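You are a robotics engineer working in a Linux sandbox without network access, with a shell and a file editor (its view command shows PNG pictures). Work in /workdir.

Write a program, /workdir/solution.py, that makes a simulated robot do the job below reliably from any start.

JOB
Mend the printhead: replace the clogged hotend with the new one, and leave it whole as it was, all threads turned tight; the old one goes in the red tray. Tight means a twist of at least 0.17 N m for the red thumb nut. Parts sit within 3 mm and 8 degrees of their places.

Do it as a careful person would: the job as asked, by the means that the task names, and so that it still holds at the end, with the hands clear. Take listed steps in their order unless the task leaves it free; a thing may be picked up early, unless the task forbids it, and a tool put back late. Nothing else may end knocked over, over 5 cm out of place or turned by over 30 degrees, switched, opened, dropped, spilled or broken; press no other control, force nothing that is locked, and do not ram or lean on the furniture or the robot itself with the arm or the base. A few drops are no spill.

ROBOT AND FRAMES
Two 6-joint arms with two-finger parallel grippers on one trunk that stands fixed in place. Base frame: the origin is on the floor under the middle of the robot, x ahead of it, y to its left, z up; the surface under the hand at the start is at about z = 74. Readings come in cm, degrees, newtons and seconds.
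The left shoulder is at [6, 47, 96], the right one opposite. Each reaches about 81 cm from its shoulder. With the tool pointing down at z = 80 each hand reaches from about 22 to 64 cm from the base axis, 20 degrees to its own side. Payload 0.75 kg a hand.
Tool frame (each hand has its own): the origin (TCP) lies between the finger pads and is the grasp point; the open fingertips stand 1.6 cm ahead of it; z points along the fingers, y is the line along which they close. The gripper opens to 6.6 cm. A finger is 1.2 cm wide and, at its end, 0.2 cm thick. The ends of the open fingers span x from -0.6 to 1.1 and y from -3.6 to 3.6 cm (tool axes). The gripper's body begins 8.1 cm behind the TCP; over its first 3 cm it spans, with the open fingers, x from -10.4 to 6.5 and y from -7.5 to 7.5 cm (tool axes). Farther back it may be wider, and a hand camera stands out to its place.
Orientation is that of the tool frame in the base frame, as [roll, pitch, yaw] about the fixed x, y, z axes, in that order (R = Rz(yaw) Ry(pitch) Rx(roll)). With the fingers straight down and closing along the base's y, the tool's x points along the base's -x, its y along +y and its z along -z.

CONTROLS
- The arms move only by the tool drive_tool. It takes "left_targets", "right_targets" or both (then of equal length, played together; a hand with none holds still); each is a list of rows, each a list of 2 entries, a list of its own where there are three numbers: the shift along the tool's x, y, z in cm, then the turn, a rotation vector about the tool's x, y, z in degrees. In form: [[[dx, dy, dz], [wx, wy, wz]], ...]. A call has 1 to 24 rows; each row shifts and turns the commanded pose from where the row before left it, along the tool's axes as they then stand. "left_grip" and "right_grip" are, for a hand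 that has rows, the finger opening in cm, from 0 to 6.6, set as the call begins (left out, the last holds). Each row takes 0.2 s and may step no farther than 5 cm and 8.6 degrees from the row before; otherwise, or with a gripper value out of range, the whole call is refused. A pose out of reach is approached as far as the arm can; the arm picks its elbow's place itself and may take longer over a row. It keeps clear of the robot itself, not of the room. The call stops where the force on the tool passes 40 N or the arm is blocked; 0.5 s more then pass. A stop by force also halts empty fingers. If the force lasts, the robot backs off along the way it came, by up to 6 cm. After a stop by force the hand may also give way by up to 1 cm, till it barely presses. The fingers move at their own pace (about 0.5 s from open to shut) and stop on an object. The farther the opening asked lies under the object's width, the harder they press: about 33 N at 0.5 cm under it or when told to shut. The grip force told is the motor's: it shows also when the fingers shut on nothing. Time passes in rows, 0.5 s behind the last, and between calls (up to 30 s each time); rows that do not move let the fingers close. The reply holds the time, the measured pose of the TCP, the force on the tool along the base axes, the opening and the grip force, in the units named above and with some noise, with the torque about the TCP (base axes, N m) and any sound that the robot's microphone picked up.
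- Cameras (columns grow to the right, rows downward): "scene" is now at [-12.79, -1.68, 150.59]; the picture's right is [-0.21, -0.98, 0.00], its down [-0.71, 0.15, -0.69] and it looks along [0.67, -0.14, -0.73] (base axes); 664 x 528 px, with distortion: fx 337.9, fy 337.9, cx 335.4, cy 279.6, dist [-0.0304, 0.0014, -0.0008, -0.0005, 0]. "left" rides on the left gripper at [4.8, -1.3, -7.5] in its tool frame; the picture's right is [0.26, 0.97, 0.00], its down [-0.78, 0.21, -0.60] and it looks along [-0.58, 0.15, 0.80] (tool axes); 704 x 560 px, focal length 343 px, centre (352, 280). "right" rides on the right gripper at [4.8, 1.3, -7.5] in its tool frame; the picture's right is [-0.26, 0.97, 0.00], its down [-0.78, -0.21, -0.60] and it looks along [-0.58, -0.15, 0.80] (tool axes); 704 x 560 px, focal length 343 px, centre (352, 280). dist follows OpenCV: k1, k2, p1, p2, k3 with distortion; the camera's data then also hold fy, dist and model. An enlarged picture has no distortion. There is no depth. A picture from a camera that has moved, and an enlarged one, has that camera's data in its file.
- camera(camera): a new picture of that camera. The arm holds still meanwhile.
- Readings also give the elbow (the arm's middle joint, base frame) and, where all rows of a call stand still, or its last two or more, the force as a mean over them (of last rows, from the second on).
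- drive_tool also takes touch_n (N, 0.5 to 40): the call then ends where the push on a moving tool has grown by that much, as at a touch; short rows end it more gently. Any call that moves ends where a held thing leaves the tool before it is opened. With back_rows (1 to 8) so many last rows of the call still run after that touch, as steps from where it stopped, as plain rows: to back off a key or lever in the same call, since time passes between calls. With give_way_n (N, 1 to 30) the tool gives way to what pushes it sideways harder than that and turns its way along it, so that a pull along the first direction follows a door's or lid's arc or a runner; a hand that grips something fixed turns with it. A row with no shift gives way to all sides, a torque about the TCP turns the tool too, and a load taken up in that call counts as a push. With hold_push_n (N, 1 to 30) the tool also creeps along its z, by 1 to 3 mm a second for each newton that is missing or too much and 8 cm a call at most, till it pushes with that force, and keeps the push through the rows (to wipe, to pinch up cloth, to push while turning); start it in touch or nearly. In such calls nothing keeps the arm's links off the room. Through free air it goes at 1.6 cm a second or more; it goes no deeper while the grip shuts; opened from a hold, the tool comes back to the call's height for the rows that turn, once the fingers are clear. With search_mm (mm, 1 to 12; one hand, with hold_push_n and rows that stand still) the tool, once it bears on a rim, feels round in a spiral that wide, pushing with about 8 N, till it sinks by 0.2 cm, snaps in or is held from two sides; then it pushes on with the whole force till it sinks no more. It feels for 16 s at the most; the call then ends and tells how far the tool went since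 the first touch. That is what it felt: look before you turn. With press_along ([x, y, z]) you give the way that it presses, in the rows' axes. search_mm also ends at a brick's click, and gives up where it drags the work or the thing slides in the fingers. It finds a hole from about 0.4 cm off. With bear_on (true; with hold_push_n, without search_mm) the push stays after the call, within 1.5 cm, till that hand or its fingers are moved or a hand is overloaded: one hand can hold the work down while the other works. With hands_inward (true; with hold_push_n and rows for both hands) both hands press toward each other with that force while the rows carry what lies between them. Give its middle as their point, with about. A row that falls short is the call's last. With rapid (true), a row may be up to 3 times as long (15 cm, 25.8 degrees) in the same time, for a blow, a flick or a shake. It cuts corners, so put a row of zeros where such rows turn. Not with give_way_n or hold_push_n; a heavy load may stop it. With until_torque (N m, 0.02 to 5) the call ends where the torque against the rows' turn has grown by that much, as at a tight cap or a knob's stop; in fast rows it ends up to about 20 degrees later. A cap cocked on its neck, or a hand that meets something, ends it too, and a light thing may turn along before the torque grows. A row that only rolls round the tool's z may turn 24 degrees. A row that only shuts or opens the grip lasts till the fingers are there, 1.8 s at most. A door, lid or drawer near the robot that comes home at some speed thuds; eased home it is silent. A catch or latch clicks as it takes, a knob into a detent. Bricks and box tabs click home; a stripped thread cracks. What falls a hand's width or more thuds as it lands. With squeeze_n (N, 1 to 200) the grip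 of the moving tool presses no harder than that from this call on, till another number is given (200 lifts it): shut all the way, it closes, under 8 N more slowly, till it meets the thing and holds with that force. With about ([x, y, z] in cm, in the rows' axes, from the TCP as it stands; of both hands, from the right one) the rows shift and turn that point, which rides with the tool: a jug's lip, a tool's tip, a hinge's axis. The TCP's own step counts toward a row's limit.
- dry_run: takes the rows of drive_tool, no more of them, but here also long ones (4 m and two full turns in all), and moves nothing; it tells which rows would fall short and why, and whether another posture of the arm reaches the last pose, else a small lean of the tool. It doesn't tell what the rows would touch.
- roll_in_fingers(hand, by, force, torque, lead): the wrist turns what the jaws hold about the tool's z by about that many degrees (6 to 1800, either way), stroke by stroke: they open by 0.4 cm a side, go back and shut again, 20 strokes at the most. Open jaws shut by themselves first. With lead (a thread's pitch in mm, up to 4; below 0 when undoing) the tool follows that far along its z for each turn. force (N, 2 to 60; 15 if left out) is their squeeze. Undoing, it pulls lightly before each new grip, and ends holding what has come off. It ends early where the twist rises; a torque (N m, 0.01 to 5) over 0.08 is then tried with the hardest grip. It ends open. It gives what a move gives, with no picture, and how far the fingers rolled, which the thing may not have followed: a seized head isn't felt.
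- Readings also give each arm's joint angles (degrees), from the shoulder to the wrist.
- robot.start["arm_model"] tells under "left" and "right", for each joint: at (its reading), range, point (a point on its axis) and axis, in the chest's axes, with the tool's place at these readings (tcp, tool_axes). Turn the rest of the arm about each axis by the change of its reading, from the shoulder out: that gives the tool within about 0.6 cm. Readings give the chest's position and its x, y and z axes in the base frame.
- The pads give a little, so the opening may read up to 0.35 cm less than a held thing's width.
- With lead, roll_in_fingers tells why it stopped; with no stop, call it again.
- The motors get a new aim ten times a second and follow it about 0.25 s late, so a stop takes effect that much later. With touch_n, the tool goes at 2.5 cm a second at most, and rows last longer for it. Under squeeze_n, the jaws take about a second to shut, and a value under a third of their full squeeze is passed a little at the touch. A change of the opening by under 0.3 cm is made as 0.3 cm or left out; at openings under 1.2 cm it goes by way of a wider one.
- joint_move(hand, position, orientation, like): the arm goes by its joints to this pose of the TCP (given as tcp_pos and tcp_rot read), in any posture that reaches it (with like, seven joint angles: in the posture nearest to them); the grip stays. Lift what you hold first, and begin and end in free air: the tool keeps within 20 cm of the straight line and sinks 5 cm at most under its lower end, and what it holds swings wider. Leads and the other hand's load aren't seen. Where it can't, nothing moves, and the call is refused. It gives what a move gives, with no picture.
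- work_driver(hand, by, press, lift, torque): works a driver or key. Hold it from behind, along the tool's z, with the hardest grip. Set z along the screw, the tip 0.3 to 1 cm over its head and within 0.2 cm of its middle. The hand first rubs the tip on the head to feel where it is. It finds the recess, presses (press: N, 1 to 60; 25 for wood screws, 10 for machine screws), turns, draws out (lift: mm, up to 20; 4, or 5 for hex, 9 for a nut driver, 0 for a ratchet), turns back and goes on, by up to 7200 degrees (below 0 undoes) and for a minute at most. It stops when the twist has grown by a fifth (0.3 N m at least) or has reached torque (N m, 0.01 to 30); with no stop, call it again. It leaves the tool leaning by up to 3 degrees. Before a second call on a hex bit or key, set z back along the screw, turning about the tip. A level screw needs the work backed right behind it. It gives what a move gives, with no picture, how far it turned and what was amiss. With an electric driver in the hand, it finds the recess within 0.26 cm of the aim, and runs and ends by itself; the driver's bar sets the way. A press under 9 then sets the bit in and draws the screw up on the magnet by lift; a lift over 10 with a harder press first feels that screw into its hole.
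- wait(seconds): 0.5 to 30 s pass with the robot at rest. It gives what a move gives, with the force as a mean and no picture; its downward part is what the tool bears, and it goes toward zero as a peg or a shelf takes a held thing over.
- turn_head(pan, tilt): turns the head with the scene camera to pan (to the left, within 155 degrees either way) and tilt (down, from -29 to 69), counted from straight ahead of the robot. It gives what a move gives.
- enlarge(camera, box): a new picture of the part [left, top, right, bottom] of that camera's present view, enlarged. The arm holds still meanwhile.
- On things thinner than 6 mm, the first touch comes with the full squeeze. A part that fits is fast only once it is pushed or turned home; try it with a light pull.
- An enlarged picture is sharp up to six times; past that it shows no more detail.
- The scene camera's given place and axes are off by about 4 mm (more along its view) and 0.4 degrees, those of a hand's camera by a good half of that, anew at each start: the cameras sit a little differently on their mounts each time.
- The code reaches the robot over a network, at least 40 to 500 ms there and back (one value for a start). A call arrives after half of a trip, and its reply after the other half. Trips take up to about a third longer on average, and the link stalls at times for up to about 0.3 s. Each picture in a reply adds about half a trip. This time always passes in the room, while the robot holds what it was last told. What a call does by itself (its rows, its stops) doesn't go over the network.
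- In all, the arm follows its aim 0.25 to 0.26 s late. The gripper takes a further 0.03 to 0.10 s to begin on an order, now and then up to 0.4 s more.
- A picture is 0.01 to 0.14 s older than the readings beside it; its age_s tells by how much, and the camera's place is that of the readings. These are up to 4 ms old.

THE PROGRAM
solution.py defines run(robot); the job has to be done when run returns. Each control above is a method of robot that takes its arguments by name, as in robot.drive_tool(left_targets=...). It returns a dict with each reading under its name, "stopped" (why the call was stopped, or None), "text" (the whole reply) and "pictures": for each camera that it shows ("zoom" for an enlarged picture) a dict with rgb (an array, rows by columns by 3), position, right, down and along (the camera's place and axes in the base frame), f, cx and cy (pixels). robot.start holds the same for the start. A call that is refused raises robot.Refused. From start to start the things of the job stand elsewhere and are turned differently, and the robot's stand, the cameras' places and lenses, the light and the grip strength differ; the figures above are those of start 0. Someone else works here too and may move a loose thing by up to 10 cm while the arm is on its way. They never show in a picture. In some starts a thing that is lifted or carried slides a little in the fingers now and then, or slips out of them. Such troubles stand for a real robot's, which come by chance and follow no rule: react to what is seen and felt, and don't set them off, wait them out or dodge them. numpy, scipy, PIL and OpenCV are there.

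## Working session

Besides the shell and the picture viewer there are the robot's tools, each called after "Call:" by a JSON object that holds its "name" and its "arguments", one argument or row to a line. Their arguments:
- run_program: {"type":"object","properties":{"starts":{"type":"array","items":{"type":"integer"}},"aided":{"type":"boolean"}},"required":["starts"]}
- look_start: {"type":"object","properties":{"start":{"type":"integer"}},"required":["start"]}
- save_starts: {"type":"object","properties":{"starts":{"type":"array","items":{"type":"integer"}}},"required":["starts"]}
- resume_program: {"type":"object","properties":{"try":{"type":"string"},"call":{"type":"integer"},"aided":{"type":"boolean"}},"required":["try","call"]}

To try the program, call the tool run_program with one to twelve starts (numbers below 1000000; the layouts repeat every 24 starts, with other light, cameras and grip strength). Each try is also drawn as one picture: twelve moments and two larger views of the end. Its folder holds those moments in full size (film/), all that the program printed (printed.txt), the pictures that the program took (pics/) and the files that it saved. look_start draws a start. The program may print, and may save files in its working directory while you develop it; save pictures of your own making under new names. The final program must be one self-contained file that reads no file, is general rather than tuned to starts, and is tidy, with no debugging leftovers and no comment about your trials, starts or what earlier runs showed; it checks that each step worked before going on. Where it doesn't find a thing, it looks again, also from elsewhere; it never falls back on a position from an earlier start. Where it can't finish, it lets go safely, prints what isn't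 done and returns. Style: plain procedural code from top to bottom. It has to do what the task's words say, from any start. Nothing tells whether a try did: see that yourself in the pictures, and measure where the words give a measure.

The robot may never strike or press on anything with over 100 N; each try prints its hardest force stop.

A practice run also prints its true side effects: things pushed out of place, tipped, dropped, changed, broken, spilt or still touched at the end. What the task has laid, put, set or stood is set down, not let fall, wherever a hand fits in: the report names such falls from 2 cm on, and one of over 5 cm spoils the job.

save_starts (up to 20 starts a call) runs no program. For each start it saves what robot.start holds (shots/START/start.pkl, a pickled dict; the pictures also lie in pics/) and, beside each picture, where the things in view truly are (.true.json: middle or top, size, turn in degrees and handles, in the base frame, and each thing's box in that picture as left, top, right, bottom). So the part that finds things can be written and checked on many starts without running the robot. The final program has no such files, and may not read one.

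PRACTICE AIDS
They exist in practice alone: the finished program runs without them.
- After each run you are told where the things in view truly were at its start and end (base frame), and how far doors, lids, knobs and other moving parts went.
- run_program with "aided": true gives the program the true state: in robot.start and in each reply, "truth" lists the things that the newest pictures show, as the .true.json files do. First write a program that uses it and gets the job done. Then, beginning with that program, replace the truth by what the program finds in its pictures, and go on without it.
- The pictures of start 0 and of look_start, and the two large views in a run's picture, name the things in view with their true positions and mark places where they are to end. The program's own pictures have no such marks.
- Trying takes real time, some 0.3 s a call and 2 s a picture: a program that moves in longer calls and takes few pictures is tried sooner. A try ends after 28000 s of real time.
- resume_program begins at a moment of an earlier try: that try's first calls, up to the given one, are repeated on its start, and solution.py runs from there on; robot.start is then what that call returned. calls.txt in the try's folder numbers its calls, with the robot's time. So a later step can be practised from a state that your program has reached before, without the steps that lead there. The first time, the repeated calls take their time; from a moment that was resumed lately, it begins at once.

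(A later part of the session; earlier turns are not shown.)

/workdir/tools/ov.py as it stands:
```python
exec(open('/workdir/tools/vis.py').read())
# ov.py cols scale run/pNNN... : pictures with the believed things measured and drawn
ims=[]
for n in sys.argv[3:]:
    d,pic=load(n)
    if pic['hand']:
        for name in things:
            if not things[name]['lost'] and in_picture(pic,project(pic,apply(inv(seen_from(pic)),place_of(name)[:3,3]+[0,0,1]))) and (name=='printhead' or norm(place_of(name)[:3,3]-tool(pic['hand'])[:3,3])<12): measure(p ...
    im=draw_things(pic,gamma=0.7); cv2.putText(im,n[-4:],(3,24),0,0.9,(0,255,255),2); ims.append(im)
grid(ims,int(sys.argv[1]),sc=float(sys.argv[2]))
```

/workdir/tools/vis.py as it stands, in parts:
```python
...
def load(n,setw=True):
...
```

```bash
cd /workdir; for s in 0 8 3; do echo "=== $s"; grep -E "checkpoint step|MISHAP|GIVEUP|hold|drag|pull|jumped|mount|bears|in hand|set down" runs/019_start$s/log.txt | cut -c1-170; done
```

```text
=== 0
   5    6.8 == checkpoint step1 cpu 1 find the things
   7   10.0 mount right [ 0.   -0.34 -0.15  0.08  0.05  0.04] 1.00
  13   24.2 == checkpoint step2 cpu 2 get the right hand ready
  15   26.0 mount left [-0.02 -0.15 -0.15  0.06  0.03 -0.13] 0.76
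  23   44.2 == checkpoint step3 cpu 3 get the left hand ready
  23   44.2 drag left 3.00 lean 8.00 by [-9.  1.  0.] clear 4.10 1.75 4.74
  76  141.0 pull 0.01
  84  155.7 pull 0.03
  88  162.2 head jumped [-0.41 -0.05  0.02  0.78  0.26  0.84]
  91  170.0 pull 0.72
  99  185.7 set down at [ 0.07 -0.11 -0.13]
 103  190.1 == checkpoint step4 cpu 7 take off the first nut
 135  255.7 pull 0.24
 144  271.8 pull 0.23
 152  286.4 pull 0.21
 157  292.8 MISHAP the second nut is not where it was Traceback (most recent call last):
 160  299.1 == checkpoint step5 cpu 10 take off the second nut
 160  299.1 hold cover left 40 2.22 lean 0.00 0.00 [30.   -2.   76.55]
 177  331.5 set down at [ 0.11 -0.19 -0.07]
 181  335.8 == checkpoint step6 cpu 11 take off the cover
 185  345.0 hold old hotend left 70 11.04 lean 25.54 25.54 [ 39.13 -10.28  75.49]
 206  378.5 MISHAP the old hotend cannot be put in place as it is held Traceback (most recent call last):
 213  393.0 set down at [ 0.23 -0.03 -0.16]
 217  397.3 hold old hotend left 175 3.26 lean 1.71 1.00 [28.    6.   75.09]
 236  429.5 set down at [ 0.04 -0.03 -0.07]
 240  433.6 hold old hotend right 94 1.54 lean 11.12 9.00 [ 40.56 -12.72  75.49]
 262  471.2 set down at [ 0.23  0.15 -0.02]
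 266  475.3 == checkpoint step7 cpu 19 put the old hotend in the tray
 270  484.3 hold new hotend left 40 0.37 lean 1.78 0.00 [43.91 11.24 77.4 ]
 301  528.0 == checkpoint step8 cpu 21 fit the new hotend
 301  528.0 hold cover left 40 0.31 lean 0.50 0.00 [43.73 11.16 78.4 ]
 326  566.7 == checkpoint step9 cpu 22 fit the cover
 326  566.7 hold first nut left 67 0.01 lean 0.00 0.00 [43.47 15.19 80.55]
 351  601.5 in hand [-0.12  0.08  0.1 ] 0.25
 352  604.1 bears at [-0.03 -0.04  0.44  0.23 -0.14  0.  ]
 354  609.4 pull 0.00
 462  757.1 MISHAP the first nut slipped out of the fingers Traceback (most recent call last):
 474  776.7 GIVEUP Traceback (most recent call last):
    hand, hold, stop = plan(name, places, most_lean)
=== 8
   5    5.8 == checkpoint step1 cpu 1 find the things
   7    7.5 mount right [-0.03  0.07  0.06  0.08  0.04 -0.13] 0.92
  13   18.8 == checkpoint step2 cpu 2 get the right hand ready
  15   19.8 mount left [ 0.04  0.06  0.06  0.02  0.08 -0.04] 0.99
  22   33.6 == checkpoint step3 cpu 3 get the left hand ready
  60   95.8 pull 0.02
  68  107.9 pull 0.43
  75  119.4 set down at [-0.03  0.01 -0.28]
  79  122.9 == checkpoint step4 cpu 5 take off the first nut
 122  194.3 pull 0.02
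 130  206.5 pull 0.40
 136  217.3 set down at [ 0.08  0.09 -0.13]
 140  220.4 == checkpoint step5 cpu 8 take off the second nut
 140  220.4 hold cover left 40 2.75 lean 0.00 0.00 [52.   14.   76.55]
 161  249.3 set down at [-0.05 -0.18 -0.06]
 165  252.8 == checkpoint step6 cpu 9 take off the cover
 169  260.2 hold old hotend right 40 0.05 lean 0.00 0.00 [ 45.55 -22.95  75.49]
 190  282.8 set down at [ 0.09 -0.04 -0.07]
 194  286.3 == checkpoint step7 cpu 11 put the old hotend in the tray
 198  293.5 hold new hotend left 13 1.90 lean 13.22 0.00 [33.96 -2.46 77.4 ]
 209  309.2 MISHAP the new hotend slipped out of the fingers Traceback (most recent call last):
  File "solution.py", line 1151, in mount
    pick_up(hand, name, hold)
 219  322.3 hold new hotend left 202 3.75 lean 11.38 18.00 [33.96 -2.46 77.4 ]
 221  326.7 hold new hotend left 94 1.73 lean 8.93 9.00 [33.96 -2.46 77.4 ]
 249  359.2 GIVEUP Traceback (most recent call last):
  File "solution.py", line 1161, in mount
 253  366.6 MISHAP the new hotend is not seen in the fingers Traceback (most recent call last):
 257  369.6 MISHAP the new hotend is not seen in the fingers Traceback (most recent call last):
 259  370.9 MISHAP the new hotend is not seen in the fingers Traceback (most recent call last):
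 261  372.2 MISHAP the new hotend is not seen in the fingers Traceback (most recent call last):
 263  373.6 MISHAP the new hotend is not seen in the fingers Traceback (most recent call last):
 265  375.0 MISHAP the new hotend is not seen in the fingers Traceback (most recent call last):
=== 3
   5    6.1 == checkpoint step1 cpu 1 find the things
   7    8.3 mount right [ 0.11 -0.09  0.02  0.01 -0.   -0.01] 1.00
  13   20.4 == checkpoint step2 cpu 2 get the right hand ready
  15   21.6 mount left [-0.09 -0.03  0.17 -0.04 -0.02  0.17] 0.91
  22   36.0 == checkpoint step3 cpu 3 get the left hand ready
  55   87.2 head jumped [-0.08 -0.1  -0.01 -0.05  0.01  1.19]
  66  105.9 pull 0.04
  70  111.3 head jumped [-0.08 -0.11 -0.01  0.03 -0.03  1.23]
  73  117.5 pull 0.47
  80  129.8 set down at [-0.02  0.09 -0.21]
  84  133.4 == checkpoint step4 cpu 5 take off the first nut
 132  209.2 pull 0.10
 136  214.5 head jumped [ 0.1  -0.2   0.06 -0.55 -0.12 -1.38]
 142  223.5 pull 0.59
 149  235.7 set down at [ 0.03 -0.04 -0.08]
 153  239.2 == checkpoint step5 cpu 8 take off the second nut
 153  239.2 hold cover left 40 3.51 lean 0.00 0.00 [28.   14.   76.55]
 173  261.8 set down at [ 0.06 -0.07 -0.01]
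 177  265.3 == checkpoint step6 cpu 9 take off the cover
 181  272.9 hold old hotend right 229 4.83 lean 18.00 18.00 [ 47.54 -15.03  75.49]
 205  303.4 set down at [ 0.11  0.19 -0.16]
 209  306.9 == checkpoint step7 cpu 11 put the old hotend in the tray
 213  314.5 hold new hotend left 40 0.02 lean 0.79 0.00 [36.44  6.85 77.4 ]
 242  345.6 == checkpoint step8 cpu 13 fit the new hotend
 242  345.6 hold cover left 40 0.02 lean 0.40 0.00 [36.33  6.96 78.4 ]
 246  348.9 MISHAP the cover is not where it was Traceback (most recent call last):
  File "solution.py", line 1151, in mount
    if hover(hand, name, hold):
 257  362.1 MISHAP the cover is not where it was Traceback (most recent call last):
  File "solution.py", line 1151, in mount
 267  374.9 MISHAP the cover is not where it was Traceback (most recent call last):
  File "solution.py", line 1151, in mount
 277  387.7 MISHAP the cover is not where it was Traceback (most recent call last):
  File "solution.py", line 1151, in mount
 287  400.6 MISHAP the cover is not where it was Traceback (most recent call last):
  File "solution.py", line 1151, in mount
 297  413.7 MISHAP the cover is not where it was Traceback (most recent call last):
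  File "solution.py", line 1151, in mount
 297  413.7 GIVEUP Traceback (most recent call last):
```

View /workdir/runs/019_start0/film.png

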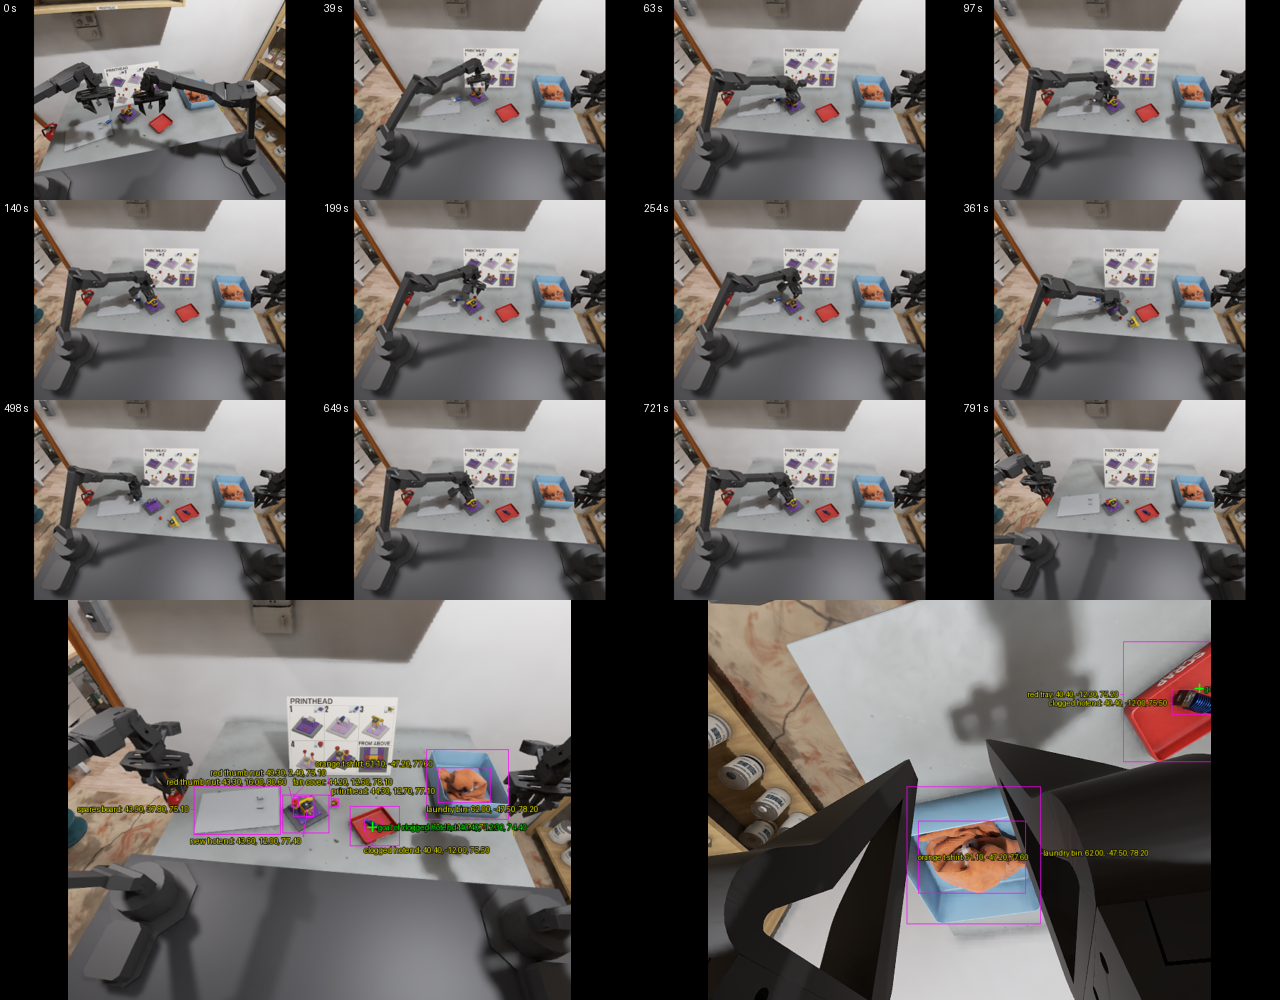

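```bash
cd /workdir && awk '$1>=23 && $1<=44' runs/019_start0/log.txt | grep -E "^ +[0-9]+ " | cut -c1-190 | head -60; echo ...; awk '$1>=128 && $1<=160' runs/019_start0/log.txt | grep -E "^ +[0-9]+ " | grep -v guess | cut -c1-190
```

```text
  23   44.2 [p009]
  23   44.2    measure printhead printhead 0.91 innov [ 0.03  0.13 -0.    0.23 -0.12  0.02] [53.35  9.94 74.  ]
  23   44.2 == checkpoint step3 cpu 3 get the left hand ready
  23   44.2 drag left 3.00 lean 8.00 by [-9.  1.  0.] clear 4.10 1.75 4.74
  24   47.5   l 8  pos [52.32  9.63 87.54] spin -15 F [10.5, -7.5, -1.1] Tz 0.00 gap 6.60  
  24   47.5      off [ 0.11  0.22 -0.07 -0.06  0.09 -0.2 ] 
  25   47.5 [p010]
  25   47.5    measure printhead printhead 0.84 innov [-0.15  0.08  0.   -0.23  0.21 -0.13] [53.2  10.14 74.  ]
  26   50.0   l 1 {'left_grip': 4.0} pos [52.26  9.43 84.77] spin -16 F [-3.1, 2.1, 1.4] Tz -0.02 gap 4.00  
  26   50.0      off [ 0.01  0.01 -0.09 -0.02 -0.49  0.14] 
  27   50.0 [p011]
  27   50.0    measure printhead printhead 0.81 innov [-0.04 -0.02 -0.   -0.33 -0.09 -0.04] [53.23 10.   74.  ]
  28   51.9   l 1  pos [52.26  9.46 83.99] spin -16 F [-3.0, 3.1, 2.9] Tz 0.02 gap 4.00  
  28   51.9      off [-0.01  0.01 -0.3  -0.08 -0.1   0.13] 
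  29   53.8   l 5  pos [52.31  9.39 81.5 ] spin -16 F [0.4, -0.1, 3.9] Tz -0.03 gap 4.00  
  29   53.8      off [-0.07  0.01 -0.01 -0.11 -0.09  0.  ] 
  30   55.3   l 1 {'squeeze_n': 22, 'left_grip': 0.0} pos [52.13  9.37 81.22] spin -16 F [-7.9, 7.3, 1.6] Tz 0.03 gap 2.92  
  31   60.1   l 20  pos [44.46 11.4  81.28] spin -10 F [14.4, -8.5, -5.1] Tz -0.06 gap 2.92  
  31   60.1      off [-0.01  1.74 -0.06 -1.05 -0.24 -1.22] 
  32   62.7   l 8  pos [43.73 11.24 81.32] spin -7 F [9.6, 0.3, -2.8] Tz 0.03 gap 2.92  
  32   62.7      off [ 0.31  2.81 -0.14 -1.37 -0.14 -2.64] 
  33   63.8   l 1  pos [43.72 11.25 81.32] spin -7 F [2.6, -2.0, -6.6] Tz -0.04 gap 2.92  
  34   65.1   l 1 {'left_grip': 4.0} pos [43.71 11.27 81.32] spin -7 F [0.7, 0.3, -1.0] Tz 0.02 gap 4.00  
  35   67.0   l 5  pos [43.5  11.38 84.45] spin -7 F [0.8, 0.0, -5.0] Tz -0.03 gap 4.00  
  35   67.0      off [ 0.26 -0.1   0.33  0.01  0.69  0.1 ] 
  36   67.0 [p012]
  36   67.0    measure printhead printhead 0.90 innov [ 0.11 -0.16  0.02  0.2  -0.27 -0.9 ] [44.9  11.82 74.02]
  37   68.9   l 1  pos [43.44 11.41 85.19] spin -7 F [2.0, -1.6, -4.6] Tz 0.00 gap 4.00  
  37   68.9      off [ 0.06 -0.01  0.01  0.11  0.19  0.09] 
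  38   70.4   l 3  pos [43.82 15.02 87.45] spin -7 F [0.8, -1.2, -4.5] Tz 0.00 gap 4.00  
  38   70.4      off [ 0.   -0.13 -0.08 -0.07 -0.13  0.29] 
  39   72.7   l 7 {'left_grip': 3.25} pos [43.93 14.88 87.72] spin -162 F [7.1, -6.1, -1.6] Tz -0.04 gap 3.20  
  40   72.7 [p013]
  40   72.7    measure printhead printhead 0.84 innov [ 0.36 -0.06  0.09  0.16 -0.08  0.24] [45.04 11.54 74.09]
  40   72.7    measure first nut printhead 0.91 innov [ 0.06 -0.    0.03  0.    0.   -0.  ] ('home', [0.06, -0.0, 0.03, 0.0, 0.0, -0.0])
  41   75.1   l 3  pos [44.29 14.59 84.75] spin -163 F [-0.5, 0.1, 2.2] Tz -0.05 gap 3.20  
  41   75.1      off [ 0.17  0.17 -0.35 -0.23  0.78 -0.23] 
  42   76.2   l 1  pos [44.06 14.8  84.3 ] spin -163 F [-1.4, 1.2, 1.6] Tz 0.01 gap 3.20  
  42   76.2      off [-0.13  0.06  0.09  0.09 -0.24  0.23] 
  43   76.2 [p014]
  43   76.2    measure printhead printhead 0.80 innov [-0.03  0.01 -0.07  0.27  0.14  0.11] [45.12 11.58 73.93]
  43   76.2    measure first nut printhead 0.88 innov [ 0.06  0.06  0.08  0.   -0.   -0.  ] ('home', [0.12, 0.06, 0.11, 0.0, -0.0, -0.0])
  44   78.6   l 4  pos [44.2  14.67 82.57] spin -163 F [-0.1, -1.2, 2.8] Tz 0.01 gap 3.20  
  44   78.6      off [ 0.1   0.15 -0.09  0.08 -0.26  0.31] 
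...
 128  239.1   l 1 {'squeeze_n': 22, 'left_grip': 0.0} pos [47.77 10.6  82.79] spin -163 F [0.8, -1.4, -0.1] Tz 0.01 gap 2.20  
 129  242.8   l 14  pos [47.67 10.5  82.85] spin 162 F [-0.7, -0.8, -1.5] Tz -0.03 gap 2.20  
 130  244.4   l 1 {'left_grip': 2.95} pos [47.67 10.5  82.89] spin 163 F [-2.7, 1.7, -0.9] Tz -0.01 gap 2.90  
 131  248.1   l 14  pos [47.69 10.5  82.89] spin -163 F [2.6, -2.5, -1.8] Tz -0.01 gap 2.90  
 132  248.1 [p028]
 132  248.1    measure printhead printhead 0.94 innov [-0.02 -0.01  0.06 -0.42  0.89  0.02] [44.61 11.97 74.06]
 132  248.1    measure second nut printhead 1.00 innov [-0.13 -0.09  0.06  0.    0.   -0.  ] ('home', [0.01, 0.07, 0.38, 0.0, 0.0, -139.16])
 133  250.4   l 1 {'squeeze_n': 22, 'left_grip': 0.0} pos [47.76 10.58 82.87] spin -163 F [2.2, -1.0, 0.4] Tz 0.03 gap 2.20  
 134  254.2   l 14  pos [47.66 10.49 82.94] spin 162 F [1.3, -1.6, 0.1] Tz -0.04 gap 2.20  
 135  255.7   l 3  pos [47.51 10.65 83.18] spin 162 F [-0.4, -0.1, -9.9] Tz -0.04 gap 2.20  
 135  255.7      off [-0.21  0.04  0.46 -0.25 -0.69 -0.14] 
 135  255.7 pull 0.24
 136  257.0   l 1  pos [47.52 10.64 83.16] spin 162 F [-0.6, 2.1, -4.7] Tz 0.00 gap 2.20  
 137  258.3   l 1 {'left_grip': 2.95} pos [47.46 10.71 83.23] spin 162 F [-3.9, 2.9, -0.6] Tz -0.02 gap 2.92  
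 138  262.2   l 14  pos [47.48 10.66 83.23] spin -163 F [-1.1, 0.8, -0.4] Tz -0.01 gap 2.92  
 139  262.2 [p029]
 139  262.2    measure printhead printhead 0.96 innov [-0.02 -0.03 -0.01 -0.64  0.45  0.12] [44.61 11.96 73.99]
 139  262.2    measure second nut printhead 1.00 innov [-0.24 -0.14 -0.17 -0.    0.    0.  ] ('home', [-0.0, 0.07, 0.5, 0.0, 0.0, -174.25])
 140  264.1   l 1  pos [47.66 10.49 83.18] spin -163 F [-3.6, 3.4, 3.0] Tz 0.05 gap 2.92  
 140  264.1      off [-0.04  0.03 -0.31 -0.08 -0.07 -0.2 ] 
 141  265.2   l 1  pos [47.76 10.43 82.92] spin -163 F [1.5, -1.0, 2.4] Tz 0.05 gap 2.92  
 141  265.2      off [ 0.07  0.04 -0.05 -0.13  0.22 -0.21] 
 142  266.5   l 1 {'squeeze_n': 22, 'left_grip': 0.0} pos [47.85 10.56 82.93] spin -163 F [0.3, -0.3, 3.1] Tz 0.01 gap 2.22  
 143  270.3   l 14  pos [47.7  10.48 82.9 ] spin 162 F [-0.3, 0.5, 9.1] Tz -0.03 gap 2.22  
 144  271.8   l 3  pos [47.57 10.6  83.13] spin 163 F [-1.2, 1.7, -10.3] Tz -0.04 gap 2.22  
 144  271.8      off [-0.17  0.04  0.47 -0.14 -0.66 -0.28] 
 144  271.8 pull 0.23
 145  272.9   l 1  pos [47.56 10.61 83.13] spin 162 F [-4.2, 3.6, -5.3] Tz 0.04 gap 2.22  
 146  274.2   l 1 {'left_grip': 2.95} pos [47.51 10.66 83.13] spin 162 F [-4.8, 4.4, -1.7] Tz 0.01 gap 2.92  
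 147  277.9   l 14  pos [47.52 10.62 83.17] spin -163 F [1.1, 0.5, 0.2] Tz 0.01 gap 2.92  
 148  277.9 [p030]
 148  277.9    measure printhead printhead 0.94 innov [-0.02 -0.01  0.03 -0.36  0.73  0.05] [44.63 11.96 74.03]
 148  277.9    measure second nut printhead 1.00 innov [-0.19 -0.23 -0.15 -0.    0.    0.  ] ('home', [-0.01, 0.05, 0.55, -0.0, -0.0, 151.18])
 149  279.9   l 1  pos [47.77 10.42 83.13] spin -163 F [0.4, 0.0, 1.8] Tz 0.02 gap 2.92  
 149  279.9      off [ 0.08  0.05 -0.21 -0.03  0.05  0.11] 
 150  281.2   l 1 {'squeeze_n': 22, 'left_grip': 0.0} pos [47.85 10.58 83.  ] spin -163 F [1.8, -0.1, 7.2] Tz 0.01 gap 2.24  
 151  284.9   l 14  pos [47.74 10.38 83.  ] spin 162 F [-5.2, 3.5, 2.8] Tz 0.06 gap 2.20  
 152  286.4   l 3  pos [47.6  10.51 83.21] spin 162 F [1.3, -0.5, -4.0] Tz -0.03 gap 2.20  
 152  286.4      off [-0.18  0.04  0.49 -0.18 -0.59 -0.19] 
 152  286.4 pull 0.21
 153  287.5   l 1  pos [47.6  10.51 83.21] spin 162 F [-3.7, 3.0, -0.9] Tz 0.01 gap 2.20  
 154  288.9   l 1 {'left_grip': 2.95} pos [47.6  10.52 83.21] spin 162 F [-3.0, 3.5, -0.2] Tz 0.05 gap 3.00  
 155  292.8   l 14  pos [47.59 10.52 83.09] spin -163 F [6.1, -5.1, 1.2] Tz 0.00 gap 3.00  
 156  292.8 [p031]
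 156  292.8    measure printhead printhead 0.95 innov [-0.    0.02  0.04 -0.13  0.59  0.03] [44.68 11.96 74.04]
 156  292.8    measure second nut printhead 0.09 innov [ 0.21  0.14  0.09  0.   -0.    0.  ] ('home', [-0.41, -0.03, 0.85, 0.0, 0.0, 116.36])
 157  292.8 [p032]
 157  292.8    measure second nut table 0.77 innov [-0.   -0.01  0.    0.    0.   -0.  ] [49.5   1.62 74.99]
 157  292.8 MISHAP the second nut is not where it was Traceback (most recent call last):
 158  295.9   l 1  pos [47.59 10.5  83.08] spin -163 F [4.4, -3.0, 0.9] Tz -0.02 gap 3.00  
 159  297.2   l 1 {'left_grip': 3.8} pos [47.59 10.5  83.08] spin -163 F [0.6, -0.5, 0.0] Tz -0.01 gap 3.80  
 160  299.1   l 5  pos [47.48 10.61 86.03] spin -163 F [1.8, -1.9, -4.7] Tz -0.02 gap 3.80  
 160  299.1      off [-0.14 -0.06  0.55  0.13 -0.48  0.36] 
 160  299.1 == checkpoint step5 cpu 10 take off the second nut
 160  299.1 hold cover left 40 2.22 lean 0.00 0.00 [30.   -2.   76.55]
```

```bash
cd /workdir && awk '$1>=349 && $1<=470' runs/019_start0/log.txt | grep -E "^ +[0-9]+ " | grep -v -E "guess|  off|\[p|measure printhead" | sed 's/pos //; s/squeeze_n//; s/  */ /g' | cut -c1-150 | awk 'NR<22 || /height|measure|grip|torque|MISH/ || $1>425'
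```

```text
 349 600.3 l 1 [43.74 15.1 83.65] spin 163 F [2.7, -2.7, -3.8] Tz 0.02 gap 2.24 
 350 601.5 l 1 [43.62 15.18 83.64] spin 163 F [1.6, -0.7, -4.4] Tz 0.02 gap 2.24 
 351 601.5 measure first nut left 0.92 innov [ 0.01 0. -0.01 -0. -0. -0. ] ('home', [-0.08, -0.06, 1.18, 0.55, 0.15, 112.32])
 351 601.5 in hand [-0.12 0.08 0.1 ] 0.25
 351 601.5 == checkpoint over first nut cpu 23 
 352 604.1 l 5 [43.65 15.19 82.9 ] spin 163 F [-3.1, 2.7, 4.2] Tz -0.01 gap 2.24 
 352 604.1 bears at [-0.03 -0.04 0.44 0.23 -0.14 0. ]
 353 607.9 l 14 {'until_torque': 0.2} [43.76 15.35 82.77] spin -163 F [-2.5, 1.5, 0.9] Tz -0.04 gap 2.24 
 354 609.4 l 3 [43.49 15.38 82.77] spin -163 F [1.9, -1.1, -13.1] Tz 0.04 gap 2.24 
 354 609.4 pull 0.00
 355 610.4 l 1 [43.49 15.38 82.76] spin -163 F [5.4, -3.9, 1.9] Tz 0.08 gap 2.24 
 356 611.7 l 1 {'left_grip': 2.95} [43.42 15.41 82.77] spin -163 F [-2.1, 1.5, -0.8] Tz 0.02 gap 2.94 
 357 615.4 l 14 [43.52 15.38 82.77] spin 163 F [2.9, -1.6, -1.6] Tz 0.01 gap 2.94 
 358 615.4 measure first nut printhead 0.97 innov [-0.1 -0.14 0.09 -0. 0. 0. ] ('home', [-0.07, -0.04, 0.39, -0.0, -0.0, 146.28])
 359 617.3 l 1 [43.61 15.29 82.89] spin 163 F [6.0, -6.0, -4.0] Tz -0.02 gap 2.94 
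 360 618.5 l 1 [43.58 15.31 82.93] spin 163 F [8.3, -5.8, -2.4] Tz -0.05 gap 2.94 
 361 619.6 l 1 [43.42 15.23 82.81] spin 163 F [-2.2, 3.1, 0.7] Tz -0.02 gap 2.94 
 362 620.9 l 1 {'': 22, 'left_grip': 0.0} [43.42 15.25 82.81] spin 163 F [-1.1, 1.9, -0.3] Tz 0.00 gap 2.26 
 362 620.9 height 0.34
 363 624.8 l 14 {'until_torque': 0.2} [43.48 15.35 82.69] spin -162 F [0.9, 0.9, -0.2] Tz 0.02 gap 2.26 
 364 626.1 l 1 {'left_grip': 2.95} [43.43 15.21 82.67] spin -163 F [1.5, -0.8, 1.6] Tz -0.03 gap 2.96 
 366 629.8 measure first nut printhead 0.95 innov [-0.07 0.08 0.07 -0. 0. -0. ] ('home', [-0.03, -0.02, 0.34, 0.0, 0.0, -179.21])
 371 636.8 l 1 {'': 22, 'left_grip': 0.0} [43.51 15.17 82.76] spin 163 F [-4.3, 3.1, 1.8] Tz 0.04 gap 2.22 
 371 636.8 height 0.28
 372 640.5 l 14 {'until_torque': 0.2} [43.55 15.32 82.63] spin -162 F [0.8, -1.9, -0.3] Tz -0.01 gap 2.20 
 373 641.8 l 1 {'left_grip': 2.95} [43.53 15.34 82.63] spin -163 F [-4.7, 3.4, 1.1] Tz 0.01 gap 2.92 
 375 645.5 measure first nut printhead 0.96 innov [-0. 0.09 -0.01 -0. 0. -0. ] ('home', [-0.05, -0.03, 0.21, 0.0, 0.0, -144.58])
 377 648.8 l 1 {'': 22, 'left_grip': 0.0} [43.51 15.21 82.6 ] spin 163 F [-5.3, 3.2, 1.9] Tz 0.01 gap 2.20 
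 377 648.8 height 0.20
 393 667.6 l 1 {'left_grip': 2.95} [43.63 15.32 82.5 ] spin -163 F [-2.3, 2.7, 0.9] Tz 0.01 gap 2.92 
 395 671.3 measure first nut printhead 0.94 innov [0.09 0.02 0.03 0. 0. 0. ] ('home', [-0.04, -0.01, 0.14, 0.0, 0.0, -110.4])
 396 673.3 l 1 {'': 22, 'left_grip': 0.0} [43.51 15.24 82.47] spin 162 F [-2.3, 1.0, 0.1] Tz 0.02 gap 2.22 
 396 673.3 height 0.12
 412 691.7 l 1 {'left_grip': 2.95} [43.65 15.33 82.39] spin -164 F [-1.9, 2.0, -0.4] Tz 0.01 gap 2.92 
 414 695.4 measure first nut printhead 0.95 innov [ 0.11 -0.04 0.02 0. 0. -0. ] ('home', [-0.0, -0.01, 0.08, 0.0, 0.0, -75.58])
 416 698.6 l 1 {'': 22, 'left_grip': 0.0} [43.53 15.28 82.25] spin 163 F [-0.2, 0.6, 2.8] Tz 0.04 gap 2.24 
 416 698.6 height 0.05
 426 709.8 l 1 [43.43 15.59 82.17] spin -52 F [1.9, -0.5, 3.0] Tz 0.02 gap 2.24 
 427 711.0 l 1 [43.48 15.58 82.16] spin -74 F [0.6, 0.6, 3.1] Tz 0.06 gap 2.24 
 428 712.1 l 1 [43.51 15.56 82.16] spin -97 F [-4.0, 3.7, -0.3] Tz 0.03 gap 2.24 
 429 713.2 l 1 [43.52 15.53 82.16] spin -120 F [0.8, -0.3, -0.1] Tz 0.02 gap 2.24 
 430 714.3 l 1 [43.54 15.44 82.16] spin -143 F [-0.1, 0.1, 0.2] Tz -0.03 gap 2.24 
 431 715.5 l 1 [43.51 15.4 82.16] spin -163 F [-2.5, 0.1, 0.1] Tz 0.02 gap 2.24 
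 432 717.1 l 1 {'left_grip': 2.95} [43.41 15.48 82.14] spin -163 F [0.7, -0.7, 0.5] Tz 0.02 gap 2.94 
 433 720.8 l 14 [43.56 15.39 82.15] spin 163 F [3.1, -1.7, 0.5] Tz -0.03 gap 2.94 
 434 720.8 measure first nut printhead 0.98 innov [ 0.05 -0.05 -0.08 0. 0. 0. ] ('home', [-0.08, -0.02, -0.1, 0.0, -0.0, -41.62])
 435 722.6 l 1 [43.56 15.38 82.12] spin 163 F [-1.3, 1.9, -0.8] Tz -0.03 gap 2.94 
 436 724.0 l 1 [43.35 15.48 82.18] spin 163 F [4.3, -3.3, -4.1] Tz -0.02 gap 2.94 
 437 725.0 l 1 [43.46 15.33 82.3 ] spin 163 F [1.7, -0.7, -3.5] Tz 0.05 gap 2.94 
 438 726.5 l 1 {'': 22, 'left_grip': 0.0} [43.47 15.3 82.3 ] spin 163 F [2.9, -1.9, -0.3] Tz 0.05 gap 2.26 
 438 726.5 height -0.06
 439 727.9 l 1 [43.45 15.28 82.3 ] spin 155 F [0.2, -0.7, -0.3] Tz 0.05 gap 2.26 
 440 729.0 l 1 [43.44 15.3 82.28] spin 132 F [3.0, -1.7, 0.2] Tz 0.03 gap 2.26 
 441 730.2 l 1 [43.42 15.31 82.27] spin 110 F [0.1, -0.1, -0.3] Tz 0.04 gap 2.26 
 442 731.2 l 1 [43.4 15.34 82.27] spin 86 F [-4.4, 3.1, -0.6] Tz -0.01 gap 2.26 
 443 732.4 l 1 [43.42 15.37 82.29] spin 63 F [-4.4, 3.9, 0.6] Tz 0.02 gap 2.26 
 444 733.5 l 1 [43.44 15.42 82.29] spin 41 F [-2.5, 2.2, -0.8] Tz 0.03 gap 2.26 
 445 734.6 l 1 [43.47 15.47 82.29] spin 17 F [-2.8, 4.3, 0.5] Tz 0.07 gap 2.26 
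 446 735.7 l 1 [43.52 15.52 82.27] spin -6 F [-1.1, 2.7, -0.5] Tz -0.01 gap 2.26 
 447 736.9 l 1 [43.55 15.55 82.27] spin -29 F [0.4, 1.5, -0.8] Tz 0.06 gap 2.26 
 448 738.0 l 1 [43.6 15.59 82.3 ] spin -51 F [-2.2, 4.1, -3.1] Tz 0.19 gap 2.26 
 449 739.1 l 1 [43.6 15.4 82.28] spin -65 F [1.1, -2.0, -0.7] Tz 0.23 gap 2.24 
 450 740.2 l 1 [43.58 15.41 82.31] spin -76 F [-2.2, 2.0, -0.7] Tz 0.20 gap 2.24 
 451 741.5 l 1 {'left_grip': 2.95} [43.61 15.26 82.34] spin -78 F [-0.5, 0.4, -3.0] Tz -0.02 gap 2.92 
 452 744.6 l 11 [43.58 15.19 82.43] spin 163 F [3.3, -3.0, -2.9] Tz 0.00 gap 2.92 
 453 744.6 measure first nut printhead 0.97 innov [-0.13 0.07 -0.1 -0. -0. 0. ] ('home', [-0.06, 0.01, -0.18, 0.0, -0.0, 79.55])
 454 746.5 l 1 [43.53 15.09 82.48] spin 163 F [-1.5, 1.2, 2.7] Tz -0.04 gap 2.92 
 455 747.6 l 1 [43.51 15.23 82.04] spin 163 F [-6.3, 5.1, 0.2] Tz -0.02 gap 2.92 
 456 748.9 l 1 {'': 22, 'left_grip': 0.0} [43.61 15.32 82.07] spin 163 F [-1.1, 1.4, 0.9] Tz -0.02 gap 2.22 
 456 748.9 height -0.16
 457 750.0 l 1 [43.61 15.29 82.08] spin 157 F [-3.3, 2.0, 0.2] Tz 0.30 gap 2.24 
 458 751.1 l 1 [43.62 15.25 82.08] spin 152 F [-2.9, 1.1, -0.4] Tz 0.23 gap 2.24 
 459 752.2 l 1 [43.59 15.03 82.06] spin 141 F [-2.1, 0.0, -1.0] Tz 0.24 gap 2.16 
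 460 753.9 l 1 [43.5 14.87 82.09] spin 130 F [-3.1, 0.1, -0.2] Tz 0.14 gap 2.12 
 461 755.5 l 1 [43.11 14.58 82.06] spin 110 F [-5.1, 0.9, 2.5] Tz 0.07 gap 1.78 
 462 757.1 l 1 [42.65 14.58 82.06] spin 87 F [-7.1, 1.6, 7.8] Tz 0.07 gap 1.16 
 462 757.1 MISHAP the first nut slipped out of the fingers Traceback (most recent call last):
 463 758.3 l 1 [42.63 14.58 82.07] spin 87 F [-2.6, 0.8, 1.8] Tz -0.03 gap 1.16 
 464 759.6 l 1 {'left_grip': 3.2} [42.63 14.58 82.07] spin 87 F [-2.4, 2.1, -1.1] Tz 0.00 gap 3.24 
 465 761.5 l 5 [42.58 14.64 85.29] spin 87 F [1.7, -0.6, -4.4] Tz 0.02 gap 3.24 
 466 763.0 l 3 [42.56 14.64 89.1 ] spin 87 F [1.0, -1.1, -3.8] Tz 0.02 gap 3.24 
 467 766.3 l 12 [ 27.84 42.17 102.64] spin 11 F [5.2, -1.2, 2.8] Tz 0.00 gap 3.24 
```

```bash
cd /workdir && awk '$1>=194 && $1<=256' runs/019_start8/log.txt | grep -E "^ +[0-9]+ " | grep -v -E "guess|  off" | sed 's/pos //; s/squeeze_n//; s/  */ /g' | cut -c1-200; grep -A14 GIVEUP runs/019_start8/log.txt | grep -E "line|Ref" | cut -c1-150
```

```text
 194 286.3 [p041]
 194 286.3 measure old hotend table 0.70 innov [ 0.4 -0.11 0.07 1.06 19.78 -0.25] [ 45.72 -23.33 75.5 ]
 194 286.3 == checkpoint step7 cpu 11 put the old hotend in the tray
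 195 288.6 r 6 [ 45.54 -23.17 88.89] spin -2 F [0.7, -0.1, -4.7] Tz 0.02 gap 3.07 
 196 290.9 r 9 [ 27.93 -42.03 102.7 ] spin 10 F [4.8, 0.6, 1.2] Tz -0.03 gap 3.07 
 197 293.5 l 10 [33.1 24.99 83.63] spin 1 F [-4.6, 4.2, 1.9] Tz 0.05 gap 4.45 
 198 293.5 [p042]
 198 293.5 measure new hotend table 0.76 innov [-0.01 -0. 0.03 -0.33 0.52 -0.1 ] [37.79 22.54 75.6 ]
 198 293.5 hold new hotend left 13 1.90 lean 13.22 0.00 [33.96 -2.46 77.4 ]
 199 297.7 l 13 [37.66 22.38 83.06] spin -78 F [5.7, -4.3, -2.8] Tz 0.05 gap 4.45 
 200 297.7 [p043]
 200 297.7 measure new hotend table 0.89 innov [ 0.02 -0.19 -0.23 -4.01 -2.73 0.17] [37.76 22.34 75.39]
 201 299.6 l 3 {'left_grip': 3.1} [37.54 22.59 79.36] spin -88 F [0.9, -0.7, 3.1] Tz 0.02 gap 3.01 
 202 299.6 [p044]
 202 299.6 measure new hotend table 0.80 innov [ 0. 0.08 0.22 3.63 0.06 -0.25] [37.76 22.45 75.6 ]
 203 300.9 l 3 [37.33 22.58 78.85] spin -76 F [-2.7, 1.6, 1.9] Tz 0.05 gap 3.01 
 204 302.5 l 5 [37.29 22.58 76.62] spin -75 F [-3.3, 3.2, 2.7] Tz 0.04 gap 3.01 
 205 303.3 l 1 [37.52 22.73 76.65] spin -72 F [-3.7, 2.3, 2.0] Tz 0.06 gap 3.01 
 206 304.1 l 1 [37.42 22.61 76.65] spin -74 F [-2.7, 1.9, 2.9] Tz -0.05 gap 3.01 
 207 305.2 l 1 {'': 22, 'left_grip': 0.0} [37.44 22.57 76.67] spin -75 F [-4.8, 3.2, 0.7] Tz -0.02 gap 2.06 
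 208 306.4 l 3 [37.61 22.47 77.85] spin -76 F [3.5, -3.1, -5.7] Tz -0.07 gap 2.06 
 209 309.2 l 6 [37.35 22.73 79.89] spin -77 F [-1.0, -0.1, -0.5] Tz -0.03 gap 0.00 stopped in row 6 (left hand): the held thing left the tool; the commanded pose is now the measured one stopped in row
 209 309.2 MISHAP the new hotend slipped out of the fingers Traceback (most recent call last):
 210 310.0 l 1 [37.35 22.73 79.89] spin -77 F [-2.1, 1.6, -0.9] Tz -0.05 gap 0.00 
 211 311.0 l 1 {'left_grip': 3.2} [37.39 22.64 79.89] spin -77 F [0.4, -0.5, 0.9] Tz 0.02 gap 3.20 
 212 312.6 l 5 [37.38 22.79 83.22] spin -77 F [-0.3, -0.3, -6.1] Tz -0.02 gap 3.20 
 213 314.0 l 4 [37.36 22.88 88.96] spin -79 F [0.0, -1.5, -4.9] Tz -0.01 gap 3.20 
 214 318.1 l 18 [ 28.23 42.61 101.97] spin 10 F [0.1, -0.8, -3.3] Tz 0.01 gap 3.20 
 217 319.2 [p045]
 218 322.3 l 10 [34.32 24.34 83.87] spin 1 F [-5.0, 2.7, 1.3] Tz 0.01 gap 3.20 
 219 322.3 [p046]
 219 322.3 measure new hotend table 0.70 innov [ 0.01 -0.01 0.03 -0.28 30.22 0.52] [38.96 22.5 75.56]
 219 322.3 hold new hotend left 202 3.75 lean 11.38 18.00 [33.96 -2.46 77.4 ]
 220 326.7 l 14 [39.11 22.24 82.61] spin 87 F [-5.0, 5.5, 0.9] Tz 0.05 gap 3.20 
 221 326.7 [p047]
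 221 326.7 measure new hotend table 0.71 innov [ -0.04 -0.02 -0.08 0.26 -11.46 -1.05] [38.89 22.53 75.51]
 221 326.7 hold new hotend left 94 1.73 lean 8.93 9.00 [33.96 -2.46 77.4 ]
 222 328.1 l 1 [39.19 22.27 82.8 ] spin 86 F [7.0, -5.3, -2.0] Tz 0.00 gap 3.20 
 223 328.1 [p048]
 223 328.1 measure new hotend table 0.72 innov [ 0.01 -0. -0. -0.03 3.07 -0.1 ] [38.89 22.52 75.5 ]
 224 329.6 l 3 {'left_grip': 3.1} [38.87 22.41 79.58] spin 85 F [-4.8, 3.2, 2.8] Tz -0.01 gap 3.20 
 225 329.6 [p049]
 225 329.6 measure new hotend table 0.73 innov [-0.04 -0.04 0.04 -0.38 -1.91 -0.14] [38.85 22.51 75.55]
 226 330.9 l 1 [39.2 22.12 78.98] spin 85 F [6.6, -5.3, -3.2] Tz -0.03 gap 3.20 
 227 331.7 l 1 [39.13 22.33 78.91] spin 85 F [7.1, -5.5, -3.7] Tz 0.00 gap 3.20 
 228 333.2 l 5 [39.06 22.44 76.72] spin 85 F [0.7, -0.2, 2.4] Tz 0.00 gap 3.20 
 229 334.4 l 1 {'': 22, 'left_grip': 0.0} [38.91 22.52 76.61] spin 86 F [-2.2, 1.8, 2.1] Tz -0.09 gap 2.06 
 230 335.6 l 3 [38.98 22.47 77.53] spin 86 F [6.6, -3.7, -5.4] Tz -0.03 gap 2.06 
 231 337.4 l 6 [38.72 22.66 79.69] spin 86 F [0.1, -0.9, -4.8] Tz -0.01 gap 2.06 
 232 337.4 [p050]
 232 337.4 measure new hotend left 0.73 innov [-0.12 -0.02 -0.06 -0.26 -6.8 1.13] [38.54 22.77 78.59]
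 233 339.5 l 4 [38.67 22.74 83.74] spin 86 F [1.0, -1.7, -5.6] Tz 0.03 gap 2.06 
 234 342.2 l 10 [33.62 -2.4 84.01] spin 81 F [-6.0, 10.2, 0.2] Tz 0.06 gap 2.06 
 235 342.2 [p051]
 235 342.2 measure printhead printhead 0.97 innov [0.01 0.07 0.03 0.05 0.04 0.05] [34.94 -2.05 74.03]
 235 342.2 measure new hotend left 0.69 innov [-0. 0.01 0.01 0.17 -1.03 -0.14] ('home', [-0.12, -0.33, 5.52, 0.49, -1.02, 0.16])
 235 342.2 == checkpoint over new hotend cpu 15 
 236 344.3 l 5 [34.22 -2.36 80.77] spin 80 F [-2.6, 4.8, 2.0] Tz -0.04 gap 2.06 
 237 345.1 l 1 [34.04 -2.32 80.34] spin 80 F [-7.1, 11.2, 0.6] Tz 0.05 gap 2.06 
 238 345.9 l 1 [34.04 -2.36 80.34] spin 80 F [5.5, -8.3, -2.2] Tz -0.03 gap 2.06 
 239 345.9 [p052]
 239 345.9 measure printhead printhead 0.91 innov [-0.03 -0.02 -0.04 -0.2 -0.07 -0.04] [34.86 -2.04 73.96]
 239 345.9 measure new hotend left 0.68 innov [-0. -0. -0. 0.05 -0.43 -0.09] ('home', [-0.0, 0.09, 1.91, 0.25, -0.29, -0.18])
 240 348.0 l 5 [34.11 -2.66 79.45] spin 80 F [0.7, -4.0, 2.4] Tz -0.01 gap 2.06 
 241 349.8 l 6 [34.12 -2.56 78.83] spin 80 F [0.6, -1.4, 11.6] Tz 0.00 gap 2.06 
 242 349.8 [p053]
 242 349.8 measure printhead printhead 0.96 innov [-0. -0.01 0.01 0.1 -0.11 -0.03] [34.87 -2.04 74.01]
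 242 349.8 measure new hotend left 0.61 innov [ -0.06 -0.03 0.07 5.1 -15.31 -1.28] ('home', [0.16, 0.05, 0.41, 5.06, -15.77, -1.07])
 243 351.6 l 4 [34.04 -2.43 79.93] spin 80 F [1.5, -2.3, -3.8] Tz 0.01 gap 2.06 
 244 353.6 l 7 [33.43 -1.26 81.36] spin 81 F [-7.9, 12.5, 4.0] Tz 0.03 gap 2.06 
 245 354.9 l 3 [33.22 -0.74 79.82] spin 81 F [1.4, -2.0, 1.1] Tz -0.05 gap 2.06 
 246 356.2 l 4 [33.12 -0.74 80.25] spin 80 F [10.1, -15.0, -3.2] Tz -0.02 gap 2.05 
 247 357.6 l 4 [32.58 -0.23 79.51] spin 78 F [12.0, -20.3, -2.9] Tz -0.25 gap 2.06 
 248 359.2 l 5 [31.59 2.78 80.68] spin 80 F [8.0, -12.4, -3.4] Tz -0.02 gap 2.05 
 249 359.2 GIVEUP Traceback (most recent call last):
 250 360.5 l 3 [32.24 2.81 83.7 ] spin 76 F [7.9, -13.0, -3.9] Tz 0.06 gap 2.05 
 251 363.2 l 11 [45.83 5.88 87. ] spin 15 F [13.6, -13.1, -1.1] Tz -0.02 gap 2.05 
 252 366.6 l 14 [34.04 17.84 79.98] spin 8 F [6.0, -6.4, -4.2] Tz 0.01 gap 2.05 
 253 366.6 [p054]
 253 366.6 measure new hotend left 0.33 innov [ 0.22 -0.1 0.37 4.41 -39.58 1.6 ] [33.75 17.89 79.35]
 253 366.6 MISHAP the new hotend is not seen in the fingers Traceback (most recent call last):
 254 367.9 l 1 [33.99 17.81 80.39] spin 8 F [-0.2, 0.5, -6.1] Tz 0.07 gap 2.05 
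 255 368.6 l 1 [34.35 19.66 80.72] spin 7 F [7.0, -5.3, -3.1] Tz 0.06 gap 2.05 
 256 369.6 l 1 [34.17 19.96 79.35] spin 7 F [0.7, 0.3, 1.6] Tz -0.01 gap 2.05 
  File "solution.py", line 1488, in run
  File "solution.py", line 1466, in persist
  File "solution.py", line 1161, in mount
    line_up(hand, name, target, 2.0)
  File "solution.py", line 1136, in line_up
  File "solution.py", line 531, in settle
```

```bash
cd /workdir && python3 tools/ov.py 3 0.6 019_start8/p043 019_start8/p046 019_start8/p047 019_start8/p049 019_start8/p050 019_start8/p051 019_start8/p052 019_start8/p053 019_start8/p054 >/dev/null; awk '$1>=199 && $1<=206 || $1>=240 && $1<=248' runs/019_start8/log.txt | grep -E "  off" | cut -c1-120; python3 - <<'EOF'
import pickle
for n in (43,46,47,49,50,51,52,53,54):
    d=pickle.load(open('/workdir/runs/019_start8/p%03d.pkl'%n,'rb')); print(n,[ {k:t[k] for k in ('centre','yaw','tilt')} for t in d['truth'] if t['name']=='new hotend'])
EOF
grep -h "commanded pose" runs/*/log.txt runs/*/printed.txt | sed 's/.*stopped/stopped/' | sort | uniq -c | head
```

```text
 199  297.7      off [-0.19  0.3  -0.28 -0.33 -0.18 -0.22] 
 201  299.6      off [ 0.05 -0.04  0.13  0.11  0.01  0.35] 
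 203  300.9      off [-0.1  -0.14  0.02  0.01 -0.25 -0.32] 
 204  302.5      off [-0.11 -0.17  0.03  0.34 -0.36  0.24] 
 205  303.3      off [ 0.13 -0.04  0.04 -0.11  0.37 -0.23] 
 206  304.1      off [-0.02 -0.07  0.04 -0.06 -0.11  0.36] 
 240  348.0      off [ 0.01 -0.3  -0.16  0.55 -0.11  0.18] 
 241  349.8      off [-0.05 -0.21 -0.74  0.41  0.09 -0.08] 
 243  351.6      off [ 0.06  0.16  0.41 -0.37  0.19  0.44] 
 244  353.6      off [ 0.25  1.78 -0.54  1.22 -0.36 -0.18] 
 245  354.9      off [ 0.09  1.93  1.09 -0.39 -0.05 -0.01] 
 246  356.2      off [ 0.22  2.08  0.68 -0.01 -0.27  0.8 ] 
 247  357.6      off [ 0.43  2.56  1.59  0.09 -0.23  2.38] 
 248  359.2      off [ 0.18  5.9   1.24 -0.25 -0.67  0.09] 
43 [{'centre': [37.5, 22.5, 75.7], 'yaw': -29.0, 'tilt': 15}]
46 [{'centre': [38.6, 22.5, 75.7], 'yaw': 140.0, 'tilt': 98}]
47 [{'centre': [38.6, 22.5, 75.7], 'yaw': 140.0, 'tilt': 98}]
49 [{'centre': [38.6, 22.5, 75.7], 'yaw': 140.0, 'tilt': 98}]
50 [{'centre': [38.3, 22.7, 78.8], 'yaw': 141.0, 'tilt': 97}]
51 [{'centre': [33.5, -2.5, 83.1], 'yaw': -66.0, 'tilt': 84}]
52 [{'centre': [33.9, -2.4, 79.4], 'yaw': -70.0, 'tilt': 85}]
53 [{'centre': [34.0, -2.6, 77.9], 'yaw': -33.0, 'tilt': 82}]
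54 [{'centre': [33.6, 17.9, 79.1], 'yaw': -64.0, 'tilt': 77}]
      1 roll t 230.9 pos [38.18, 7.34, 81.28] F [-3.1, 2.7, 1.6] T [-0.32, -0.23, -0.1] gap 6.56 0.1 the force on the tool changed by as much as was asked; the commanded pose is now the measured one
      1 stopped in row 2 (left hand): the force on the tool changed by as much as was asked; the commanded pose now lies on the row's line, as far along as the tool got
      1 stopped in row 2 (left hand): the force on the tool changed by as much as was asked; the commanded pose now lies on the row's line, as far along as the tool got pics []
      1 stopped in row 6 (left hand): the held thing left the tool; the commanded pose is now the measured one
      1 stopped: the force on the tool changed by as much as was asked; the commanded pose is now the measured one | fingers rolled: 0.0 | strokes: 0
```

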